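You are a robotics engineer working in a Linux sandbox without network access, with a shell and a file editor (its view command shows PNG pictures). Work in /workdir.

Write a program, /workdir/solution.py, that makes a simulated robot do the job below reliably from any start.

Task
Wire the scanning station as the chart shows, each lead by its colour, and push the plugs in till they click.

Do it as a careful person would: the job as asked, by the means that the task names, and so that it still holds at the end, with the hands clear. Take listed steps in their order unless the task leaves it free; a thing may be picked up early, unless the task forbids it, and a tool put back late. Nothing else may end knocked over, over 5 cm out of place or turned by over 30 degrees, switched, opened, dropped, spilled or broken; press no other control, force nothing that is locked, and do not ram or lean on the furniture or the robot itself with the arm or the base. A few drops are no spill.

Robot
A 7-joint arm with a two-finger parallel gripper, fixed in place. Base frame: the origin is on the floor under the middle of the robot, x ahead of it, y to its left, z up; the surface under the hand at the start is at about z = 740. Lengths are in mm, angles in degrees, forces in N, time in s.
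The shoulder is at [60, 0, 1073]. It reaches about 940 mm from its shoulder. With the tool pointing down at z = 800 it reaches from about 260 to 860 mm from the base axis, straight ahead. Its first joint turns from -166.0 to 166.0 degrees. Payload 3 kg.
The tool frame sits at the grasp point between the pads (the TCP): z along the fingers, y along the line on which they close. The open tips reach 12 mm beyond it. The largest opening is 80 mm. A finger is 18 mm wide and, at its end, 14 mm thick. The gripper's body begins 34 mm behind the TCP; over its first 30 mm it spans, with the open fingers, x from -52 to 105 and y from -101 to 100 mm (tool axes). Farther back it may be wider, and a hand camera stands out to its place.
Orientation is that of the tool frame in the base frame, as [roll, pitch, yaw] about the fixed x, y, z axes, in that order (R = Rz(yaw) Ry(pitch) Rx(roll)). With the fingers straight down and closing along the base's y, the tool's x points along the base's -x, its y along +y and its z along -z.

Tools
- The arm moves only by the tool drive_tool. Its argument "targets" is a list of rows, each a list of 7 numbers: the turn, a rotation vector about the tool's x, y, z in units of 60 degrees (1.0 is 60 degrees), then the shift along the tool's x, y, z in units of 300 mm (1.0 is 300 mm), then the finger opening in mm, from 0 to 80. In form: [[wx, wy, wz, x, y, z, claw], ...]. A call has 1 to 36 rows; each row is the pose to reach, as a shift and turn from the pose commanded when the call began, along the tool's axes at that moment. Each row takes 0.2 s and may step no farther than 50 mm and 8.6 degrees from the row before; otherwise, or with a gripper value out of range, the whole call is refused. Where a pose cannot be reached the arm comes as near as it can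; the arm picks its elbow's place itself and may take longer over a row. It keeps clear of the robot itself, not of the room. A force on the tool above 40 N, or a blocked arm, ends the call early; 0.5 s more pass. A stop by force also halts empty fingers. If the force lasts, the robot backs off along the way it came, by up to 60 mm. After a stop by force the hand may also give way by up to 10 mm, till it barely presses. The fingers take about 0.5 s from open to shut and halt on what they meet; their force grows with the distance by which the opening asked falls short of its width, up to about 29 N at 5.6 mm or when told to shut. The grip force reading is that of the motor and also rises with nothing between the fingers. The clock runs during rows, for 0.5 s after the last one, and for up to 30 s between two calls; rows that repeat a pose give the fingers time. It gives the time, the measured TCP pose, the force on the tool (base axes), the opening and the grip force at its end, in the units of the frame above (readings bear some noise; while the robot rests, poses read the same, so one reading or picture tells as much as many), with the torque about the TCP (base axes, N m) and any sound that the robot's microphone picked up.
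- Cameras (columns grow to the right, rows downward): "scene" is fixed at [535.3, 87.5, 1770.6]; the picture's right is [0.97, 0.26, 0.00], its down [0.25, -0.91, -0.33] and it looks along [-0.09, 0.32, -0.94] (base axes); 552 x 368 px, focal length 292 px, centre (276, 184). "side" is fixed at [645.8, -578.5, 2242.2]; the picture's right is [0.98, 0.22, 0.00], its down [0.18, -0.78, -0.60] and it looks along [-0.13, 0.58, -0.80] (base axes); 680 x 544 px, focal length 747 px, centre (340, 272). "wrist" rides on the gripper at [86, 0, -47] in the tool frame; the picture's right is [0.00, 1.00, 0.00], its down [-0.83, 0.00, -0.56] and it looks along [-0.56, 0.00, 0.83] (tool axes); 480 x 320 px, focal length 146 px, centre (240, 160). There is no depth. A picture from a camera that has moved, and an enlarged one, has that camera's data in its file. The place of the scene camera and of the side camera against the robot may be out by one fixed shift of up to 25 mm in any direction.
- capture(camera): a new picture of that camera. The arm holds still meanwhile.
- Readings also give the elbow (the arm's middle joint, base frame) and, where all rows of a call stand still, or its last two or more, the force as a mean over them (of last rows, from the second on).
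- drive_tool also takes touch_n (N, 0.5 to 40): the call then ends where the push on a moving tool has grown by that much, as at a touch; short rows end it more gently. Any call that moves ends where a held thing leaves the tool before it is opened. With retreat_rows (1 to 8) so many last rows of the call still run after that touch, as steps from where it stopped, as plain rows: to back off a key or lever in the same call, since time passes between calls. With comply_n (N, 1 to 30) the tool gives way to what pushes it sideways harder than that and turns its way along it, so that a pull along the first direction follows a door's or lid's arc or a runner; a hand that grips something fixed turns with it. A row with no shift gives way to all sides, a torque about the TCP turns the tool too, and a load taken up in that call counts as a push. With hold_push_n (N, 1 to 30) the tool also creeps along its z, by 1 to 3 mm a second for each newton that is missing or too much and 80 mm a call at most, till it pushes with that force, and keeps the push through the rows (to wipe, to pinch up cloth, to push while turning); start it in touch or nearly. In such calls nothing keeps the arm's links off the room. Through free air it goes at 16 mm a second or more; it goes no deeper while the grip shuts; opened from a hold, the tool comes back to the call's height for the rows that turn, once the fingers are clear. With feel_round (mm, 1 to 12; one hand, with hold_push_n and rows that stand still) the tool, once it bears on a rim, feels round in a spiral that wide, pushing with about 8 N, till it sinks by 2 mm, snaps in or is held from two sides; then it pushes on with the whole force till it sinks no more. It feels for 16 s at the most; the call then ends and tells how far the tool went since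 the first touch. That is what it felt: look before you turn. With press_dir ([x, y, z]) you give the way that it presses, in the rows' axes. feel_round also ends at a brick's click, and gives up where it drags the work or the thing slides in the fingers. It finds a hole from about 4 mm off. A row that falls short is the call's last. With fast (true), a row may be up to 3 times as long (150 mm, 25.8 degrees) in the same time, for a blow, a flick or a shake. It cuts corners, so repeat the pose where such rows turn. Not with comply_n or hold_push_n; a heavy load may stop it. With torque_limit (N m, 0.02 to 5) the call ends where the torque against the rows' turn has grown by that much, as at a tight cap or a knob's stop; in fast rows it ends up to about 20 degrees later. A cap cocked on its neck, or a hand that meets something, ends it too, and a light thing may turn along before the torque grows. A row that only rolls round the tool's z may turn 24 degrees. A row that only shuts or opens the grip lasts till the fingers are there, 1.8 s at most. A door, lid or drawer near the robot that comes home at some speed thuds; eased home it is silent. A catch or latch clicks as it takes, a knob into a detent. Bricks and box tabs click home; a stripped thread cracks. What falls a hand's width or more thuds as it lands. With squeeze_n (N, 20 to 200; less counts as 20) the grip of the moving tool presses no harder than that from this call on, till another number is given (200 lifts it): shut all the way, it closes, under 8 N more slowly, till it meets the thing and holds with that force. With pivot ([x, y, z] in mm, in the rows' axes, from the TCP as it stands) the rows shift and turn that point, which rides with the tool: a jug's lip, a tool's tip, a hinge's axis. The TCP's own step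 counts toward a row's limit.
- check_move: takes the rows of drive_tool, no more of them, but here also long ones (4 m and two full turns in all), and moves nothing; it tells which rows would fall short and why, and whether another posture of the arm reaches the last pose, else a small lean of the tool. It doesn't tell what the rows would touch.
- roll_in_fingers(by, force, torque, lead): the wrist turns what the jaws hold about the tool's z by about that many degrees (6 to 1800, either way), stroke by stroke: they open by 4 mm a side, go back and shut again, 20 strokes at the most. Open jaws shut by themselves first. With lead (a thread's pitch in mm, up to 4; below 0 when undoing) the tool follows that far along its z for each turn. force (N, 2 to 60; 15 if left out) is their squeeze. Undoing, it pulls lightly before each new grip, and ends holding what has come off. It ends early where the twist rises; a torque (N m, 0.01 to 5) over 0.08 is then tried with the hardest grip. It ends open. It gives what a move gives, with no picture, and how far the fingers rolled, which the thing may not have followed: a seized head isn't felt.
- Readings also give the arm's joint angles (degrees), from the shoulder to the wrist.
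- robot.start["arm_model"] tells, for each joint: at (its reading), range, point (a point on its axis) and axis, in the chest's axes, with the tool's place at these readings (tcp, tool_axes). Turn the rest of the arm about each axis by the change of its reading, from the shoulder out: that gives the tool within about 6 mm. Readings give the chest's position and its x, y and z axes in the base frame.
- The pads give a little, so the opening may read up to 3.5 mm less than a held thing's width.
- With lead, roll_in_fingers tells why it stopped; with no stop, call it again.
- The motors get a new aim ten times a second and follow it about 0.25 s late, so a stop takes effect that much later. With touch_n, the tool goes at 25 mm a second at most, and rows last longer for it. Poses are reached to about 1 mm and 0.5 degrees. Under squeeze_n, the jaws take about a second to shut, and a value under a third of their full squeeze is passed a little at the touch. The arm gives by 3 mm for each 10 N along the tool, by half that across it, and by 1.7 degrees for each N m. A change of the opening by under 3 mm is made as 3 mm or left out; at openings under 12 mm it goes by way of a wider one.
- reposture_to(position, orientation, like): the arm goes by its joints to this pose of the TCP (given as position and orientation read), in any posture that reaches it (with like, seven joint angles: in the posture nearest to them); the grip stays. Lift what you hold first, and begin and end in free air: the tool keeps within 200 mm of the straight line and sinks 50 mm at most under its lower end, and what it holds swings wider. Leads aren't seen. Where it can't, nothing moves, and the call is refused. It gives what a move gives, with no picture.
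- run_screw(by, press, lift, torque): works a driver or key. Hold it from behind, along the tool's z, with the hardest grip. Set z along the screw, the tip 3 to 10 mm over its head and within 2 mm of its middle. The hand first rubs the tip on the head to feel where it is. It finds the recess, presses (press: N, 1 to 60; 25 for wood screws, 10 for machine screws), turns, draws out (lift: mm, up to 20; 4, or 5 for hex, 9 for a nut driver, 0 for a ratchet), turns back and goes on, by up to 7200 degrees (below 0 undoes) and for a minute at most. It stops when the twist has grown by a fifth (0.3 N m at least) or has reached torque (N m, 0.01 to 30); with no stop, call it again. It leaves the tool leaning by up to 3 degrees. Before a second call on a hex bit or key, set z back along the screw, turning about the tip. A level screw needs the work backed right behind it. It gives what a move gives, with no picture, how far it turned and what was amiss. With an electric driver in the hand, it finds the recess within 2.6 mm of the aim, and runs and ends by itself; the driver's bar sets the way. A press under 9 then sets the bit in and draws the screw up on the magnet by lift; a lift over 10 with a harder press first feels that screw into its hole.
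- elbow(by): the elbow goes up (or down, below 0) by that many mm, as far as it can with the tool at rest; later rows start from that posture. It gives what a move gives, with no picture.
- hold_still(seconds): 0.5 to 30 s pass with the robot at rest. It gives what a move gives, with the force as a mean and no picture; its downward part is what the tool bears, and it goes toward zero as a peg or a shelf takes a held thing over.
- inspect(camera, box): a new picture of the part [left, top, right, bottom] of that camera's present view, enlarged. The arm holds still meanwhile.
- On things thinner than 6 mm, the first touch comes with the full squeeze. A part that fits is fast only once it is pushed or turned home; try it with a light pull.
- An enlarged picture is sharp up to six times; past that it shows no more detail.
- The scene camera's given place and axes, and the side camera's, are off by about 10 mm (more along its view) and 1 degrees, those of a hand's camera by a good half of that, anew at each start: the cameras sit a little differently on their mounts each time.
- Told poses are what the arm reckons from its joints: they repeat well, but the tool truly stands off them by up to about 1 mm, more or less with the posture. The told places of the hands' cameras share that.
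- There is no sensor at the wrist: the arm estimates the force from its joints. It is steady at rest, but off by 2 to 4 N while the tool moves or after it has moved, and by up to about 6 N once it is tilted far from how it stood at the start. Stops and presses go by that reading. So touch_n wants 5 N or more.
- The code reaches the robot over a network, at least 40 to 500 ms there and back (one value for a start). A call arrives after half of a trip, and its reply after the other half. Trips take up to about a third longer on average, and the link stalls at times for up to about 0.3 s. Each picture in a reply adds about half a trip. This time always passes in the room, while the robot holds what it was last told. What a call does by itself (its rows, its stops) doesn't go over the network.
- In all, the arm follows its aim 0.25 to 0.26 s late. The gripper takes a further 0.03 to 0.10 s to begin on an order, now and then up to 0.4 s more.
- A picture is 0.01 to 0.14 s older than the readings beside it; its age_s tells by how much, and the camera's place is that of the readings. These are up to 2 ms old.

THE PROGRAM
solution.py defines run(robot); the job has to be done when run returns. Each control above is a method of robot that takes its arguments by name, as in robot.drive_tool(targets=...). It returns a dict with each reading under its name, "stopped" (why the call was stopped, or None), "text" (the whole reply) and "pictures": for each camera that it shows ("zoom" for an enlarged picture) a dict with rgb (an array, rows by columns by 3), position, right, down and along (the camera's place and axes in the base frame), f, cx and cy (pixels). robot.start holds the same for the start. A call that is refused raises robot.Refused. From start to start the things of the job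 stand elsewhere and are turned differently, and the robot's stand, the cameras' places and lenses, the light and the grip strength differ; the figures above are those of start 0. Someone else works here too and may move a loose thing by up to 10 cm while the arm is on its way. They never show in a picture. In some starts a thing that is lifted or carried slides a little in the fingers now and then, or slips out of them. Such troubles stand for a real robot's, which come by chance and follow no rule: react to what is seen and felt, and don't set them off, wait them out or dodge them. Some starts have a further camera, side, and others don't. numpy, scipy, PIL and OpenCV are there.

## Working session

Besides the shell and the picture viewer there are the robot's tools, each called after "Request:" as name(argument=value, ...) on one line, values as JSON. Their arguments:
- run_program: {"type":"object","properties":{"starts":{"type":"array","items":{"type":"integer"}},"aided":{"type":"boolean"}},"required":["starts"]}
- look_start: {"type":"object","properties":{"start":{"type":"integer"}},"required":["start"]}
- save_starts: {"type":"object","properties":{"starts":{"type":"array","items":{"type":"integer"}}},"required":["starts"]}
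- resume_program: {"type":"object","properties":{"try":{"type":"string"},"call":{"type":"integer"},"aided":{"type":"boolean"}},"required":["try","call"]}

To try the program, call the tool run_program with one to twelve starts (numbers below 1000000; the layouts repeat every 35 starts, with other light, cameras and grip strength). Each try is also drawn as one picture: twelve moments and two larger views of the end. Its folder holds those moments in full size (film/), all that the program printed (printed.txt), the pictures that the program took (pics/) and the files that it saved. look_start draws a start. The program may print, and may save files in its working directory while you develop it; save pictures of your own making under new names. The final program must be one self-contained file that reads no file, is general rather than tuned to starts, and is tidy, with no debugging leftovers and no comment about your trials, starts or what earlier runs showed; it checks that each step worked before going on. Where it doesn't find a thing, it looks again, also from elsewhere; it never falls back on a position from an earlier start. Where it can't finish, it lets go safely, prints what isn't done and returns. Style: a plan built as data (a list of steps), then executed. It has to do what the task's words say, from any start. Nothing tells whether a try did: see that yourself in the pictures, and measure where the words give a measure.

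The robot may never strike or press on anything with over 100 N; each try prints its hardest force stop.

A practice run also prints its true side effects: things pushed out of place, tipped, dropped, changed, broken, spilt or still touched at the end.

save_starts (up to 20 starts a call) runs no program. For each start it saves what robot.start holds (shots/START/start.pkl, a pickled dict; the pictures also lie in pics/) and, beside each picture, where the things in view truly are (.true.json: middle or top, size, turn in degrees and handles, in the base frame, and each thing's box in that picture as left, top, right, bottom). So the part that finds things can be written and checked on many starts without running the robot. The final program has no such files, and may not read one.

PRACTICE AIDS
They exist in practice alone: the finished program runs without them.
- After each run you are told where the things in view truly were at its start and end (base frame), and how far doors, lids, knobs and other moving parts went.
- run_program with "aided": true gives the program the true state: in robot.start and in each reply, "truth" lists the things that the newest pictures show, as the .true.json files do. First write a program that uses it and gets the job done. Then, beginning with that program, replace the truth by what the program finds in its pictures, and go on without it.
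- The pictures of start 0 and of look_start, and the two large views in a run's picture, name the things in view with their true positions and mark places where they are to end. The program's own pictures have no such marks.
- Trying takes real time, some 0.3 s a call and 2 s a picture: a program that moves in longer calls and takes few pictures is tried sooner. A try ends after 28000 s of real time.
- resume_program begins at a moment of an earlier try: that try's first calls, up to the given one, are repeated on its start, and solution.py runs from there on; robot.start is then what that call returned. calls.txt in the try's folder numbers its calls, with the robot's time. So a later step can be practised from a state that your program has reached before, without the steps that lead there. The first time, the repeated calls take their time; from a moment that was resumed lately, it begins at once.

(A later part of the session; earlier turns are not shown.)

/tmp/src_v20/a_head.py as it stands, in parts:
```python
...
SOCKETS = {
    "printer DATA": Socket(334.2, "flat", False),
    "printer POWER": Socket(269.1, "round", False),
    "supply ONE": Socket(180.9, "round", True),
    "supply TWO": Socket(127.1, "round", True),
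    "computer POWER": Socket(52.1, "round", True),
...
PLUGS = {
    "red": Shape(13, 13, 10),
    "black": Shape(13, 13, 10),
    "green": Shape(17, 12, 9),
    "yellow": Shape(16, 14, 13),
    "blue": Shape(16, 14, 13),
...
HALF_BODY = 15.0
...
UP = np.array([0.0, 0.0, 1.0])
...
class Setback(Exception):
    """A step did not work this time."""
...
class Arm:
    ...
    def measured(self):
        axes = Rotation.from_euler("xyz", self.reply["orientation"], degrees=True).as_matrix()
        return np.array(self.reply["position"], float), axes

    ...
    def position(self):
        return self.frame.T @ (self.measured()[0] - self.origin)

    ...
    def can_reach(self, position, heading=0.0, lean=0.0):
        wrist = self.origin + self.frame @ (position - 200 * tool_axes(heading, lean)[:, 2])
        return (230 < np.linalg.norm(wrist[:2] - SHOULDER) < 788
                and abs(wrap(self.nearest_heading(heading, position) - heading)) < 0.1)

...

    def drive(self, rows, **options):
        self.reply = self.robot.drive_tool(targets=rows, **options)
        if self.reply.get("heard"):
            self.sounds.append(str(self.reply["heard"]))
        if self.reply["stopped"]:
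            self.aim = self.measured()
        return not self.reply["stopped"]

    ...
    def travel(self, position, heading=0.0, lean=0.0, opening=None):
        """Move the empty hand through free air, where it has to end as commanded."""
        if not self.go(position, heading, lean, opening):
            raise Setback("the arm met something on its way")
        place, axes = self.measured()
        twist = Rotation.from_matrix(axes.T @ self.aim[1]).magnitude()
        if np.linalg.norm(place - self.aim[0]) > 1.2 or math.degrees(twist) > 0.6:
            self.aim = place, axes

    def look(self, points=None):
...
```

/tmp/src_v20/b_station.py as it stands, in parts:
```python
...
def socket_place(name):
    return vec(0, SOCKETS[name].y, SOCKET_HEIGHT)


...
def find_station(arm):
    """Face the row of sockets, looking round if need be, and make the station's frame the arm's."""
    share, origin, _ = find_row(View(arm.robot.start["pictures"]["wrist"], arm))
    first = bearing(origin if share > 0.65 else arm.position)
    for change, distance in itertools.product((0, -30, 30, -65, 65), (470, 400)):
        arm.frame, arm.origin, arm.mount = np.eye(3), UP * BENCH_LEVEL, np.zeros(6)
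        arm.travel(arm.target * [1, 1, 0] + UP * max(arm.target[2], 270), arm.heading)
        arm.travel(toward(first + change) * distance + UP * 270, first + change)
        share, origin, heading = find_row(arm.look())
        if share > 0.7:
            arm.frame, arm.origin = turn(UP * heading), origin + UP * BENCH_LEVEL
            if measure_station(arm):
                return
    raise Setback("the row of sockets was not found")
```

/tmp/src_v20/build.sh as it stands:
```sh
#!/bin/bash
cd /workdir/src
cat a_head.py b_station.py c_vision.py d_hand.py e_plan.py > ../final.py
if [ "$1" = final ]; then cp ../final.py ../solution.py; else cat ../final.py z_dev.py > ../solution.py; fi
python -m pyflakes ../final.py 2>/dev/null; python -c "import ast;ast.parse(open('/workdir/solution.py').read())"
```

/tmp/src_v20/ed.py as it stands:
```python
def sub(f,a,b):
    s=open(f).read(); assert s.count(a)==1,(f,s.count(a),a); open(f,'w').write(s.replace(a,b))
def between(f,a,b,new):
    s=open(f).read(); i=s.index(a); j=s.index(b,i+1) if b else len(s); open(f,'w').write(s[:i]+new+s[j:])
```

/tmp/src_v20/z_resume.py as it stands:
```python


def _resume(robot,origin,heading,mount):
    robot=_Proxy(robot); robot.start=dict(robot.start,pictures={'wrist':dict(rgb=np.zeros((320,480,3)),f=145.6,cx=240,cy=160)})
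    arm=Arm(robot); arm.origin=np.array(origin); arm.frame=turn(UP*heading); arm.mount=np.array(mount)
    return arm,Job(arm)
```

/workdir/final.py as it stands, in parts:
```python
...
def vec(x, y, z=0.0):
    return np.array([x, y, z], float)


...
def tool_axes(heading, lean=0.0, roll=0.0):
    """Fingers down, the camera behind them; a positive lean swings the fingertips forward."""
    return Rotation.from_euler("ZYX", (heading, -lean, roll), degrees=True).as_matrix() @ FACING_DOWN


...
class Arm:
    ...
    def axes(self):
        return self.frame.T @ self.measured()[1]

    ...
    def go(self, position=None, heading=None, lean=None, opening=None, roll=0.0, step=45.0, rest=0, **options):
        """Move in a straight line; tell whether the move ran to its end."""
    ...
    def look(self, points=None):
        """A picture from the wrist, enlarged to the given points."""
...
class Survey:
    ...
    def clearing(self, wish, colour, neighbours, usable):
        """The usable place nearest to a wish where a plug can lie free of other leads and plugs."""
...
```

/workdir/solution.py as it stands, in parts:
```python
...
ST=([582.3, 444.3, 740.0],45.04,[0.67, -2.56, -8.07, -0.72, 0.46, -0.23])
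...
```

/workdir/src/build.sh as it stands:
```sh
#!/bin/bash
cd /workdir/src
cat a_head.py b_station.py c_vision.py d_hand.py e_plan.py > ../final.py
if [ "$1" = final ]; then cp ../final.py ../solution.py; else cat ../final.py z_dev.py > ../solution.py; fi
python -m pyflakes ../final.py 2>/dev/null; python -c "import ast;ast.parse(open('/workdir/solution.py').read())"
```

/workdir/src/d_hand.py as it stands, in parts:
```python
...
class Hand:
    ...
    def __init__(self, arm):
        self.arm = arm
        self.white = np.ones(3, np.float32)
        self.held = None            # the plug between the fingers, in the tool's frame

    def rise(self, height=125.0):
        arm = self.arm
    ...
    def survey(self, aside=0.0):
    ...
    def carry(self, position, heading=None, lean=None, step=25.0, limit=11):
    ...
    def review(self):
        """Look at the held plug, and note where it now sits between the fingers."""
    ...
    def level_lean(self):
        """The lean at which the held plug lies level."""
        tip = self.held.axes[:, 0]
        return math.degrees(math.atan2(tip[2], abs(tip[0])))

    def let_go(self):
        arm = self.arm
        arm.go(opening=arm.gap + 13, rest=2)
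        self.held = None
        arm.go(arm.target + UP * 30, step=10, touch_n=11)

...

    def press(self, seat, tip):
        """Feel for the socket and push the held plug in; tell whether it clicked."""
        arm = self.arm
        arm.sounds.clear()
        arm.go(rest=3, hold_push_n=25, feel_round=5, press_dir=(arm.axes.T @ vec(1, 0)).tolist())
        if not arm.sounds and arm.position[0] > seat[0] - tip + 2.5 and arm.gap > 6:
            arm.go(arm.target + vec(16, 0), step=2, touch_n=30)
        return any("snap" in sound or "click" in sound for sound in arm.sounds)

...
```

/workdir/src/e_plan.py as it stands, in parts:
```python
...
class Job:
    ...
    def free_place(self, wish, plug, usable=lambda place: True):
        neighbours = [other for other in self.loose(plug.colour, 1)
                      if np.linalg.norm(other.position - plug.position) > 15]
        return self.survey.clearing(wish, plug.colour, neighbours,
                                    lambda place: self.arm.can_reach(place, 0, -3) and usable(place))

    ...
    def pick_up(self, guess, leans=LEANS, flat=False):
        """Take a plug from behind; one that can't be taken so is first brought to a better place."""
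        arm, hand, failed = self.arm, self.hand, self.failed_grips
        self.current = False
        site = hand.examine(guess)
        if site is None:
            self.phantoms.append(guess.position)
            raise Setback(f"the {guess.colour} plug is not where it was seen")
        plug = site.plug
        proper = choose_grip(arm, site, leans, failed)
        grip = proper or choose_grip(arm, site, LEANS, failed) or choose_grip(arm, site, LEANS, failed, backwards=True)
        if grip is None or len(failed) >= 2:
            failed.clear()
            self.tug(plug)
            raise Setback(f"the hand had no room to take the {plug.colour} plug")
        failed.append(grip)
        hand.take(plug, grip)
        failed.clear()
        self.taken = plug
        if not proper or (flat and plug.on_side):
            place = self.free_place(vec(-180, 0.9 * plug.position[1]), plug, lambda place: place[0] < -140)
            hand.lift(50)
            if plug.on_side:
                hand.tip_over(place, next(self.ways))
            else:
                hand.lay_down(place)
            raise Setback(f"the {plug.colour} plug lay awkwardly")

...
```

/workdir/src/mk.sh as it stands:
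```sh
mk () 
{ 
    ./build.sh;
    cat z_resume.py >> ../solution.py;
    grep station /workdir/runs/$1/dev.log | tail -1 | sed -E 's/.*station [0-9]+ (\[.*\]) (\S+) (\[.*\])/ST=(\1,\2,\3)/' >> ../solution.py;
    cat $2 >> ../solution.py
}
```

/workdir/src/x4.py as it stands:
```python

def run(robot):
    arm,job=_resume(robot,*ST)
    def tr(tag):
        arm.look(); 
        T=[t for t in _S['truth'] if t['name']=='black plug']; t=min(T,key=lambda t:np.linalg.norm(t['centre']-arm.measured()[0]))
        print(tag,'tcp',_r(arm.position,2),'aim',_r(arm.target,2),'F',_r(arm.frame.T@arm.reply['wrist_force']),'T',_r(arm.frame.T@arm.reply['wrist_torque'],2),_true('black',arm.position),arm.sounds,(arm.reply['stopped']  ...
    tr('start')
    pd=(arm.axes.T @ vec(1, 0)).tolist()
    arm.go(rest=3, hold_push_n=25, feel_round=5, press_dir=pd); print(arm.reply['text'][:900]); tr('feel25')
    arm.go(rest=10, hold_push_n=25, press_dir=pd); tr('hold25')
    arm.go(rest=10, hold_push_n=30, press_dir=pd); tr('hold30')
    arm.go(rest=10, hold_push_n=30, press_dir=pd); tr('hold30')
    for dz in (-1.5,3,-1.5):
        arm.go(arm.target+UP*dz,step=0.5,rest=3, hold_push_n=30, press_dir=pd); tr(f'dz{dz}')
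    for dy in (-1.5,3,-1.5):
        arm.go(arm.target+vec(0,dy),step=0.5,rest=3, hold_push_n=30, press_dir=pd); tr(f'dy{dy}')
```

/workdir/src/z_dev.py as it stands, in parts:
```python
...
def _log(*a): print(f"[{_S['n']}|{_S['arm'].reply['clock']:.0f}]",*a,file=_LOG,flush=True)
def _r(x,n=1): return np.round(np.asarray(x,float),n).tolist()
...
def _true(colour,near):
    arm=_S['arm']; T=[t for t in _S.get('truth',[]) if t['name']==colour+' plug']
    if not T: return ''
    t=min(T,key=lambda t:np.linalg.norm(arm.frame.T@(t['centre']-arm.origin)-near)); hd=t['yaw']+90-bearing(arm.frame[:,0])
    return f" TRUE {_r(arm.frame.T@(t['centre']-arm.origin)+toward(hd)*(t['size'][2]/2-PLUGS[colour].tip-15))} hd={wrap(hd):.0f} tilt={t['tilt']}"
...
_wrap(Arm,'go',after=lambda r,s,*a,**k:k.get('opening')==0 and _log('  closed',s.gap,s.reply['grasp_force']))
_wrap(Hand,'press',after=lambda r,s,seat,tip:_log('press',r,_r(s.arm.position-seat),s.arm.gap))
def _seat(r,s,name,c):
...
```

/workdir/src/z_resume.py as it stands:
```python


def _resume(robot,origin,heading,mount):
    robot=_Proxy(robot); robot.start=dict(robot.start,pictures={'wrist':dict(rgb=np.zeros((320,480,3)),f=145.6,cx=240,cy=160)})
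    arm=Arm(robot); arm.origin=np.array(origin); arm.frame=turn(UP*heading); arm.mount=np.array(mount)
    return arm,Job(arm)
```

Request:
resume_program(try="020_start79", call=405, aided=true)

```text
start 79: the program ran to its end; ended at 743 s after 21 calls; force stops 0; side effects: none; picture: runs/022_start79/film.png
truly, at the start (base frame, mm): red lead middle [229.0, 479.0, 747.0]; red plug middle [315.0, 558.0, 746.0], turned 137.0 degrees; red plug middle [312.0, 429.0, 746.0], turned 53.0 degrees; black lead middle [610.0, 63.0, 744.0]; black plug middle [702.0, 137.0, 746.0], turned -72.0 degrees; black plug middle [733.0, 69.0, 746.0], turned -69.0 degrees; green lead middle [366.0, 315.0, 743.0]; green plug middle [376.0, 427.0, 746.0], turned -29.0 degrees; green plug middle [479.0, 405.0, 746.0], turned -39.0 degrees; yellow lead middle [519.0, 139.0, 744.0]; yellow plug middle [551.0, 256.0, 747.0], turned -28.0 degrees; yellow plug middle [614.0, 222.0, 747.0], turned -30.0 degrees; blue lead middle [174.0, 558.0, 743.0]; blue plug middle [228.0, 668.0, 747.0], turned -43.0 degrees; blue plug middle [280.0, 619.0, 747.0], turned -43.0 degrees
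truly, at the end (base frame, mm): red lead middle [357.0, 518.0, 770.0]; red plug middle [381.0, 621.0, 782.0], turned 136.0 degrees; red plug middle [443.0, 559.0, 783.0], turned 134.0 degrees; black lead middle [466.0, 448.0, 766.0]; black plug middle [481.0, 521.0, 783.0], turned -45.0 degrees; black plug middle [536.0, 469.0, 754.0], turned 55.0 degrees; green lead middle [375.0, 478.0, 756.0]; green plug middle [335.0, 667.0, 782.0], turned -44.0 degrees; green plug middle [571.0, 431.0, 782.0], turned -46.0 degrees; yellow lead middle [622.0, 232.0, 755.0]; yellow plug middle [609.0, 396.0, 782.0], turned -46.0 degrees; yellow plug middle [811.0, 193.0, 782.0], turned -48.0 degrees; blue lead middle [612.0, 232.0, 760.0]; blue plug middle [646.0, 359.0, 782.0], turned -45.0 degrees; blue plug middle [725.0, 280.0, 782.0], turned -45.0 degrees
start tcp [-31.64, 52.77, 52.5] aim [-31.64, 52.77, 52.5] F [2.2, 1.5, 2.1] T [-0.23, 0.4, 0.01]  TRUE [-31.9, 52.3, 44.0] hd=-0 tilt=87 [] 
clock: 722.1
position: [537.3, 474.6, 792.2]
orientation: [179.9, -0.5, -135.0]
wrist_force: [-5.6, -4.5, 3.1]
mean force: [-4.89, -3.82, 2.78]
wrist_torque: [-0.15, 0.14, 0.13]
finger_gap: 12.0
grasp_force: 0.1
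joint angles: [35.4, 44.6, 10.5, 96.2, -11.2, 40.7, 6.4]
elbow: [279.1, 173.9, 1241.1]
joints allow a turn about the tool's z of: [140.0, -240.0]
chest position: [-0.2, -0.1, 1073.0]
chest axes: [[1.0, 0.0, 0.0002], [0.0, 1.0, 0.0002], [-0.0002, -0.0002, 1.0]]
feel25 tcp [-10.36, 53.25, 52.2] aim [-31.64, 52.77, 52.5] F [-7.1, 0.8, 3.1] T [-0.01, 0.21, 0.13]  TRUE [-15.4, 51.2, 14.0] hd=100 tilt=71 [] 
hold25 tcp [-10.36, 53.25, 52.2] aim [-31.64, 52.77, 52.5] F [-26.7, 0.6, 8.7] T [0.05, -0.11, 0.13]  TRUE [-15.4, 51.2, 14.0] hd=100 tilt=71 [] 
hold30 tcp [-10.36, 53.25, 52.2] aim [-31.64, 52.77, 52.5] F [-29.8, -0.1, 9.9] T [0.05, -0.12, 0.12]  TRUE [-15.4, 51.2, 14.0] hd=100 tilt=71 [] 
hold30 tcp [-10.36, 53.25, 52.2] aim [-31.64, 52.77, 52.5] F [-30.0, 0.0, 9.7] T [0.05, -0.15, 0.13]  TRUE [-15.4, 51.2, 14.0] hd=100 tilt=71 [] 
dz-1.5 tcp [-10.36, 53.25, 52.2] aim [-31.64, 52.77, 51.0] F [-30.5, 0.2, 11.7] T [0.02, -0.15, 0.12]  TRUE [-15.4, 51.2, 14.0] hd=100 tilt=71 [] 
dz3 tcp [-10.36, 53.25, 52.3] aim [-31.64, 52.77, 54.0] F [-29.0, 1.6, 6.6] T [-0.01, -0.08, 0.12]  TRUE [-15.4, 51.2, 14.0] hd=100 tilt=71 [] 
dz-1.5 tcp [-10.36, 53.25, 52.2] aim [-31.64, 52.77, 52.5] F [-29.9, -0.0, 9.7] T [0.01, -0.13, 0.13]  TRUE [-15.4, 51.2, 14.0] hd=100 tilt=71 [] 
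dy-1.5 tcp [-10.36, 53.25, 52.2] aim [-31.64, 51.27, 52.5] F [-32.6, 3.1, 10.6] T [-0.01, -0.17, 0.1]  TRUE [-15.4, 51.2, 14.0] hd=100 tilt=71 [] 
dy3 tcp [-10.36, 53.25, 52.2] aim [-31.64, 54.27, 52.5] F [-28.5, -1.6, 9.3] T [0.06, -0.08, 0.15]  TRUE [-15.4, 51.2, 14.0] hd=100 tilt=71 [] 
dy-1.5 tcp [-10.36, 53.25, 52.2] aim [-31.64, 52.77, 52.5] F [-29.6, 0.2, 9.6] T [0.03, -0.1, 0.14]  TRUE [-15.4, 51.2, 14.0] hd=100 tilt=71 []
```

```bash
cd /workdir/src; sed -i 's/^    arm,job=_resume(robot,\*ST)$/    arm,job=_resume(robot,*ST); arm.opening=0/' x4.py; sed -i "s/print(arm.reply\['text'\]\[:900\])/print(arm.reply['stopped'])/" x4.py; . mk.sh; mk 020_start79 x4.py
```

```text
(no output)
```

Request:
resume_program(try="020_start79", call=405, aided=true)

```text
start 79: the program ran to its end; ended at 736 s after 21 calls; force stops 0; side effects: st black lead b is still touched; picture: runs/023_start79/film.png
truly, at the start (base frame, mm): red lead middle [229.0, 479.0, 747.0]; red plug middle [315.0, 558.0, 746.0], turned 137.0 degrees; red plug middle [312.0, 429.0, 746.0], turned 53.0 degrees; black lead middle [610.0, 63.0, 744.0]; black plug middle [702.0, 137.0, 746.0], turned -72.0 degrees; black plug middle [733.0, 69.0, 746.0], turned -69.0 degrees; green lead middle [366.0, 315.0, 743.0]; green plug middle [376.0, 427.0, 746.0], turned -29.0 degrees; green plug middle [479.0, 405.0, 746.0], turned -39.0 degrees; yellow lead middle [519.0, 139.0, 744.0]; yellow plug middle [551.0, 256.0, 747.0], turned -28.0 degrees; yellow plug middle [614.0, 222.0, 747.0], turned -30.0 degrees; blue lead middle [174.0, 558.0, 743.0]; blue plug middle [228.0, 668.0, 747.0], turned -43.0 degrees; blue plug middle [280.0, 619.0, 747.0], turned -43.0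 degrees
truly, at the end (base frame, mm): red lead middle [357.0, 518.0, 770.0]; red plug middle [381.0, 621.0, 782.0], turned 136.0 degrees; red plug middle [443.0, 559.0, 783.0], turned 134.0 degrees; black lead middle [469.0, 432.0, 774.0]; black plug middle [481.0, 521.0, 783.0], turned -45.0 degrees; black plug middle [534.0, 468.0, 784.0], turned -45.0 degrees; green lead middle [375.0, 478.0, 756.0]; green plug middle [335.0, 667.0, 782.0], turned -44.0 degrees; green plug middle [571.0, 431.0, 782.0], turned -46.0 degrees; yellow lead middle [622.0, 232.0, 755.0]; yellow plug middle [609.0, 396.0, 782.0], turned -46.0 degrees; yellow plug middle [811.0, 193.0, 782.0], turned -48.0 degrees; blue lead middle [612.0, 232.0, 760.0]; blue plug middle [646.0, 359.0, 782.0], turned -45.0 degrees; blue plug middle [725.0, 280.0, 782.0], turned -45.0 degrees
start tcp [-31.64, 52.77, 52.5] aim [-31.64, 52.77, 52.5] F [2.2, 1.5, 2.1] T [-0.23, 0.4, 0.01]  TRUE [-31.9, 52.3, 44.0] hd=-0 tilt=87 [] 
stopped in row 4: it sank and bears again, or is held from two sides; the commanded pose is now the measured one
feel25 tcp [-16.3, 50.99, 53.1] aim [-16.3, 50.99, 53.1] F [-0.5, 0.9, 2.5] T [-0.08, 0.34, 0.0]  TRUE [-16.4, 50.9, 44.0] hd=-0 tilt=84 ['snap'] stopped in row 4: it sank and bears again, or is held from two sides; the comman
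hold25 tcp [-16.16, 50.85, 53.2] aim [-16.3, 50.99, 53.1] F [-25.0, 1.9, 11.4] T [-0.31, 0.37, 0.06]  TRUE [-16.4, 50.9, 44.0] hd=-0 tilt=83 ['snap'] 
hold30 tcp [-16.09, 50.92, 53.2] aim [-16.3, 50.99, 53.1] F [-27.9, 1.4, 12.3] T [-0.33, 0.39, 0.03]  TRUE [-16.4, 50.9, 44.0] hd=-0 tilt=83 ['snap'] 
hold30 tcp [-16.02, 50.85, 53.1] aim [-16.3, 50.99, 53.1] F [-31.2, 0.8, 13.5] T [-0.31, 0.35, 0.02]  TRUE [-16.4, 50.9, 44.0] hd=-0 tilt=83 ['snap'] 
dz-1.5 tcp [-16.09, 50.92, 53.1] aim [-16.3, 50.99, 51.6] F [-29.1, 1.3, 14.2] T [-0.32, 0.36, 0.04]  TRUE [-16.4, 50.9, 44.0] hd=-0 tilt=84 ['snap'] 
dz3 tcp [-16.02, 50.85, 53.2] aim [-16.3, 50.99, 54.6] F [-29.0, 0.4, 9.2] T [-0.3, 0.37, 0.17]  TRUE [-16.4, 50.9, 44.0] hd=-0 tilt=83 ['snap'] 
dz-1.5 tcp [-16.02, 50.85, 53.1] aim [-16.3, 50.99, 53.1] F [-28.0, 1.3, 12.4] T [-0.32, 0.35, 0.16]  TRUE [-16.4, 50.9, 44.0] hd=-0 tilt=84 ['snap'] 
dy-1.5 tcp [-16.02, 50.85, 53.1] aim [-16.3, 49.49, 53.1] F [-30.5, 4.5, 13.2] T [-0.3, 0.35, 0.08]  TRUE [-16.4, 50.9, 44.0] hd=-0 tilt=84 ['snap'] 
dy3 tcp [-16.02, 50.85, 53.1] aim [-16.3, 52.49, 53.1] F [-29.9, -1.0, 12.9] T [-0.34, 0.37, 0.12]  TRUE [-16.4, 50.9, 44.0] hd=-0 tilt=84 ['snap'] 
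dy-1.5 tcp [-16.02, 50.85, 53.1] aim [-16.3, 50.99, 53.1] F [-31.3, 0.7, 13.4] T [-0.33, 0.35, 0.03]  TRUE [-16.4, 50.9, 44.0] hd=-0 tilt=84 ['snap']
```

```bash
cd /workdir/src; cat > x4.py <<'E'

def run(robot):
    arm,job=_resume(robot,*ST); arm.opening=0
    def tr(tag):
        F=arm.reply['wrist_force']; arm.look(); 
        T=[t for t in _S['truth'] if t['name']=='black plug']
        print(tag,'tcp',_r(arm.position,2),'F',_r(arm.frame.T@F),'T',_r(arm.frame.T@arm.reply['wrist_torque'],2),_true('black',arm.position),arm.sounds,(arm.reply['stopped'] or '')[:80])
    tr('start')
    pd=lambda:(arm.axes.T @ vec(1, 0)).tolist()
    arm.go(rest=6, hold_push_n=25, press_dir=pd()); tr('hold25')
    arm.go(rest=6, hold_push_n=30, press_dir=pd()); tr('hold30')
    lean=arm.lean; front=vec(-19,0,10); piv=arm.target+tool_axes(0,lean)@front
    for d in (3,6,-3,-6,0):
        arm.go(piv-tool_axes(0,lean+d)@front,lean=lean+d,step=1,rest=3, hold_push_n=30, press_dir=pd()); tr(f'lean{d}')
E
. mk.sh; mk 020_start79 x4.py
```

```text
(no output)
```

Request:
resume_program(try="020_start79", call=413, aided=true)

```text
start 79: the program ran to its end; ended at 748 s after 15 calls; force stops 0; side effects: st black lead b is still touched; picture: runs/024_start79/film.png
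truly, at the start (base frame, mm): red lead middle [229.0, 479.0, 747.0]; red plug middle [315.0, 558.0, 746.0], turned 137.0 degrees; red plug middle [312.0, 429.0, 746.0], turned 53.0 degrees; black lead middle [610.0, 63.0, 744.0]; black plug middle [702.0, 137.0, 746.0], turned -72.0 degrees; black plug middle [733.0, 69.0, 746.0], turned -69.0 degrees; green lead middle [366.0, 315.0, 743.0]; green plug middle [376.0, 427.0, 746.0], turned -29.0 degrees; green plug middle [479.0, 405.0, 746.0], turned -39.0 degrees; yellow lead middle [519.0, 139.0, 744.0]; yellow plug middle [551.0, 256.0, 747.0], turned -28.0 degrees; yellow plug middle [614.0, 222.0, 747.0], turned -30.0 degrees; blue lead middle [174.0, 558.0, 743.0]; blue plug middle [228.0, 668.0, 747.0], turned -43.0 degrees; blue plug middle [280.0, 619.0, 747.0], turned -43.0 degrees
truly, at the end (base frame, mm): red lead middle [357.0, 518.0, 770.0]; red plug middle [381.0, 621.0, 782.0], turned 136.0 degrees; red plug middle [443.0, 559.0, 783.0], turned 134.0 degrees; black lead middle [467.0, 431.0, 774.0]; black plug middle [481.0, 520.0, 783.0], turned -45.0 degrees; black plug middle [534.0, 468.0, 785.0], turned -45.0 degrees; green lead middle [375.0, 478.0, 756.0]; green plug middle [335.0, 667.0, 782.0], turned -44.0 degrees; green plug middle [571.0, 431.0, 782.0], turned -46.0 degrees; yellow lead middle [622.0, 232.0, 755.0]; yellow plug middle [609.0, 396.0, 782.0], turned -46.0 degrees; yellow plug middle [811.0, 193.0, 782.0], turned -48.0 degrees; blue lead middle [612.0, 232.0, 760.0]; blue plug middle [646.0, 359.0, 782.0], turned -45.0 degrees; blue plug middle [725.0, 280.0, 782.0], turned -45.0 degrees
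start tcp [-19.55, 51.14, 53.6] F [-0.1, 1.3, -0.6] T [-0.23, 0.12, -0.12]  TRUE [-20.6, 50.9, 45.0] hd=-1 tilt=83 [] stopped in row 4: it sank and bears again, or is held from two sides; the comman
hold25 tcp [-19.27, 51.0, 53.9] F [-25.4, 1.2, 10.0] T [0.05, 0.29, -0.03]  TRUE [-20.6, 50.9, 45.0] hd=-1 tilt=82 [] 
hold30 tcp [-19.06, 51.07, 53.9] F [-31.4, -0.1, 12.0] T [0.06, 0.3, -0.04]  TRUE [-19.9, 50.2, 45.0] hd=-1 tilt=82 [] 
lean3 tcp [-16.16, 50.99, 52.6] F [-31.1, 2.1, 10.4] T [-0.23, 0.42, 0.29]  TRUE [-16.4, 50.9, 44.0] hd=-0 tilt=85 ['snap'] 
lean6 tcp [-16.3, 51.14, 51.5] F [-31.0, -0.7, 10.4] T [-0.01, 0.18, 0.15]  TRUE [-16.4, 50.9, 43.0] hd=-0 tilt=88 ['snap'] 
lean-3 tcp [-15.66, 50.92, 54.2] F [-27.8, 1.8, 9.3] T [-0.24, 0.28, 0.56]  TRUE [-16.4, 50.9, 46.0] hd=-0 tilt=80 ['snap'] 
lean-6 tcp [-15.03, 50.85, 55.0] F [-30.5, -0.1, 8.6] T [-0.12, -0.05, 0.02]  TRUE [-17.1, 50.2, 46.0] hd=-0 tilt=78 ['snap'] 
lean0 tcp [-15.66, 50.64, 53.2] F [-32.2, 1.2, 11.1] T [-0.27, 0.25, 0.2]  TRUE [-16.4, 50.9, 45.0] hd=-0 tilt=83 ['snap']
```

```bash
cd /workdir/src; python - <<'E'
from ed import *
between('d_hand.py','    def press(',None,'''    def press(self, seat, front):
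        """Feel for the socket and push the held plug in, rocking it if it sticks; tell whether it clicked."""
        arm = self.arm

        def clicked_after(*pose, **options):
            arm.go(*pose, rest=4, press_dir=(arm.axes.T @ vec(1, 0)).tolist(), **options)
            return any("snap" in sound or "click" in sound for sound in arm.sounds)

        arm.sounds.clear()
        if clicked_after(hold_push_n=25, feel_round=5):
            return True
        if arm.position[0] < seat[0] - PLUGS[self.held.colour].tip + 2.5 or arm.gap < 6:
            return False
        arm.resume()
        lean, pivot = arm.lean, arm.target + arm.axes @ front
        return any(clicked_after(pivot - tool_axes(0, lean + rock) @ front, 0, lean + rock, step=1, hold_push_n=28)
                   for rock in (0, 3, 7, 0, -3, -7, 0))

    def plug_in(self, name):
        """From in front of a socket and above it: push the held plug home and let go."""
        arm, tip = self.arm, PLUGS[self.held.colour].tip
        for _ in range(3):
            self.review()
            lean = self.level_lean()
            front = self.held.position + HALF_BODY * self.held.axes[:, 0]
            seat = socket_place(name) - tool_axes(0, lean) @ front
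            if not (-10 < lean < 20 and seat[0] < -11 and arm.can_reach(seat, 0, lean)):
                raise Setback(f"the {self.held.colour} plug sits badly in the fingers")
            self.carry(seat - vec(tip + 14, 0), 0, lean, step=10)
            self.carry(seat - vec(tip + 3, 0), step=10)
            if self.press(seat, front):
                self.let_go()
                return
            self.carry(arm.target - vec(tip + 12, 0), step=3, limit=35)
            arm.resume()
            self.carry(seat - vec(tip + 20, 0), step=5)
        raise Setback(f"the {self.held.colour} plug did not click into {name}")


''')
sub('d_hand.py','''        self.held = None
        arm.go(arm.target + UP * 30, step=10, touch_n=11)''','''        self.held = None
        arm.resume()
        arm.go(arm.target + UP * 30, step=10, touch_n=11)''')
sub('a_head.py','''    def drive(self, rows, **options):''','''    def resume(self):
        """Count further moves from where the tool is, if that is not where it was sent."""
        place, axes = self.measured()
        twist = Rotation.from_matrix(axes.T @ self.aim[1]).magnitude()
        if np.linalg.norm(place - self.aim[0]) > 1.2 or math.degrees(twist) > 0.6:
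            self.aim = place, axes

    def drive(self, rows, **options):''')
sub('a_head.py','''            raise Setback("the arm met something on its way")
        place, axes = self.measured()
        twist = Rotation.from_matrix(axes.T @ self.aim[1]).magnitude()
        if np.linalg.norm(place - self.aim[0]) > 1.2 or math.degrees(twist) > 0.6:
            self.aim = place, axes
''','''            raise Setback("the arm met something on its way")
        self.resume()
''')
sub('e_plan.py','''        return self.survey.clearing(wish, plug.colour, neighbours,
                                    lambda place: self.arm.can_reach(place, 0, -3) and usable(place))''','''
        def suits(place):
            arched = place[0] > -170 and any(abs(place[1] - SOCKETS[name].y) < 40 for name in self.filled)
            return not arched and self.arm.can_reach(place, 0, -3) and usable(place)

        return self.survey.clearing(wish, plug.colour, neighbours, suits)''')
sub('e_plan.py','if not proper or (flat and plug.on_side):','if not proper or (flat and (plug.on_side or not -9 < hand.level_lean() < 17)):')
sub('b_station.py' if 'share > 0.7:' in open('b_station.py').read() else 'a_head.py','if share > 0.7:','if share > 0.6:')
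sub('z_dev.py',"after=lambda r,s,seat,tip:_log('press',r,","after=lambda r,s,seat,tip:_log('press',r,round(s.arm.lean-s.level_lean(),1),")
E
grep -n "share >" a_head.py b_station.py; grep -h "row" /workdir/runs/01[6-8]*/dev.log | awk '{print $3}' | sort -n | tr '\n' ' '; ./build.sh
```

```text
b_station.py:96:    first = bearing(origin if share > 0.65 else arm.position)
b_station.py:102:        if share > 0.6:
0.18 0.26 0.35 0.57 0.58 0.67 0.69 0.8 0.81 0.83 0.84 0.84 0.85 0.85 0.86 0.86 0.86 0.86 0.89 0.9 0.9 0.9 0.92 0.93 0.93 0.94 0.95 0.95 0.96 0.97 0.97 0.97 0.97 0.97 0.97 0.98 0.98 0.98 0.98 0.99 0.99 0.99 0.99 0.99 0.99 1.0 1.0 1.0 1.0 1.0 1.0 1.0 1.0 1.0 1.0 1.0 1.0 1.0 1.0 1.0 1.0 1.0 1.0 1.0 1.0 1.0 
```

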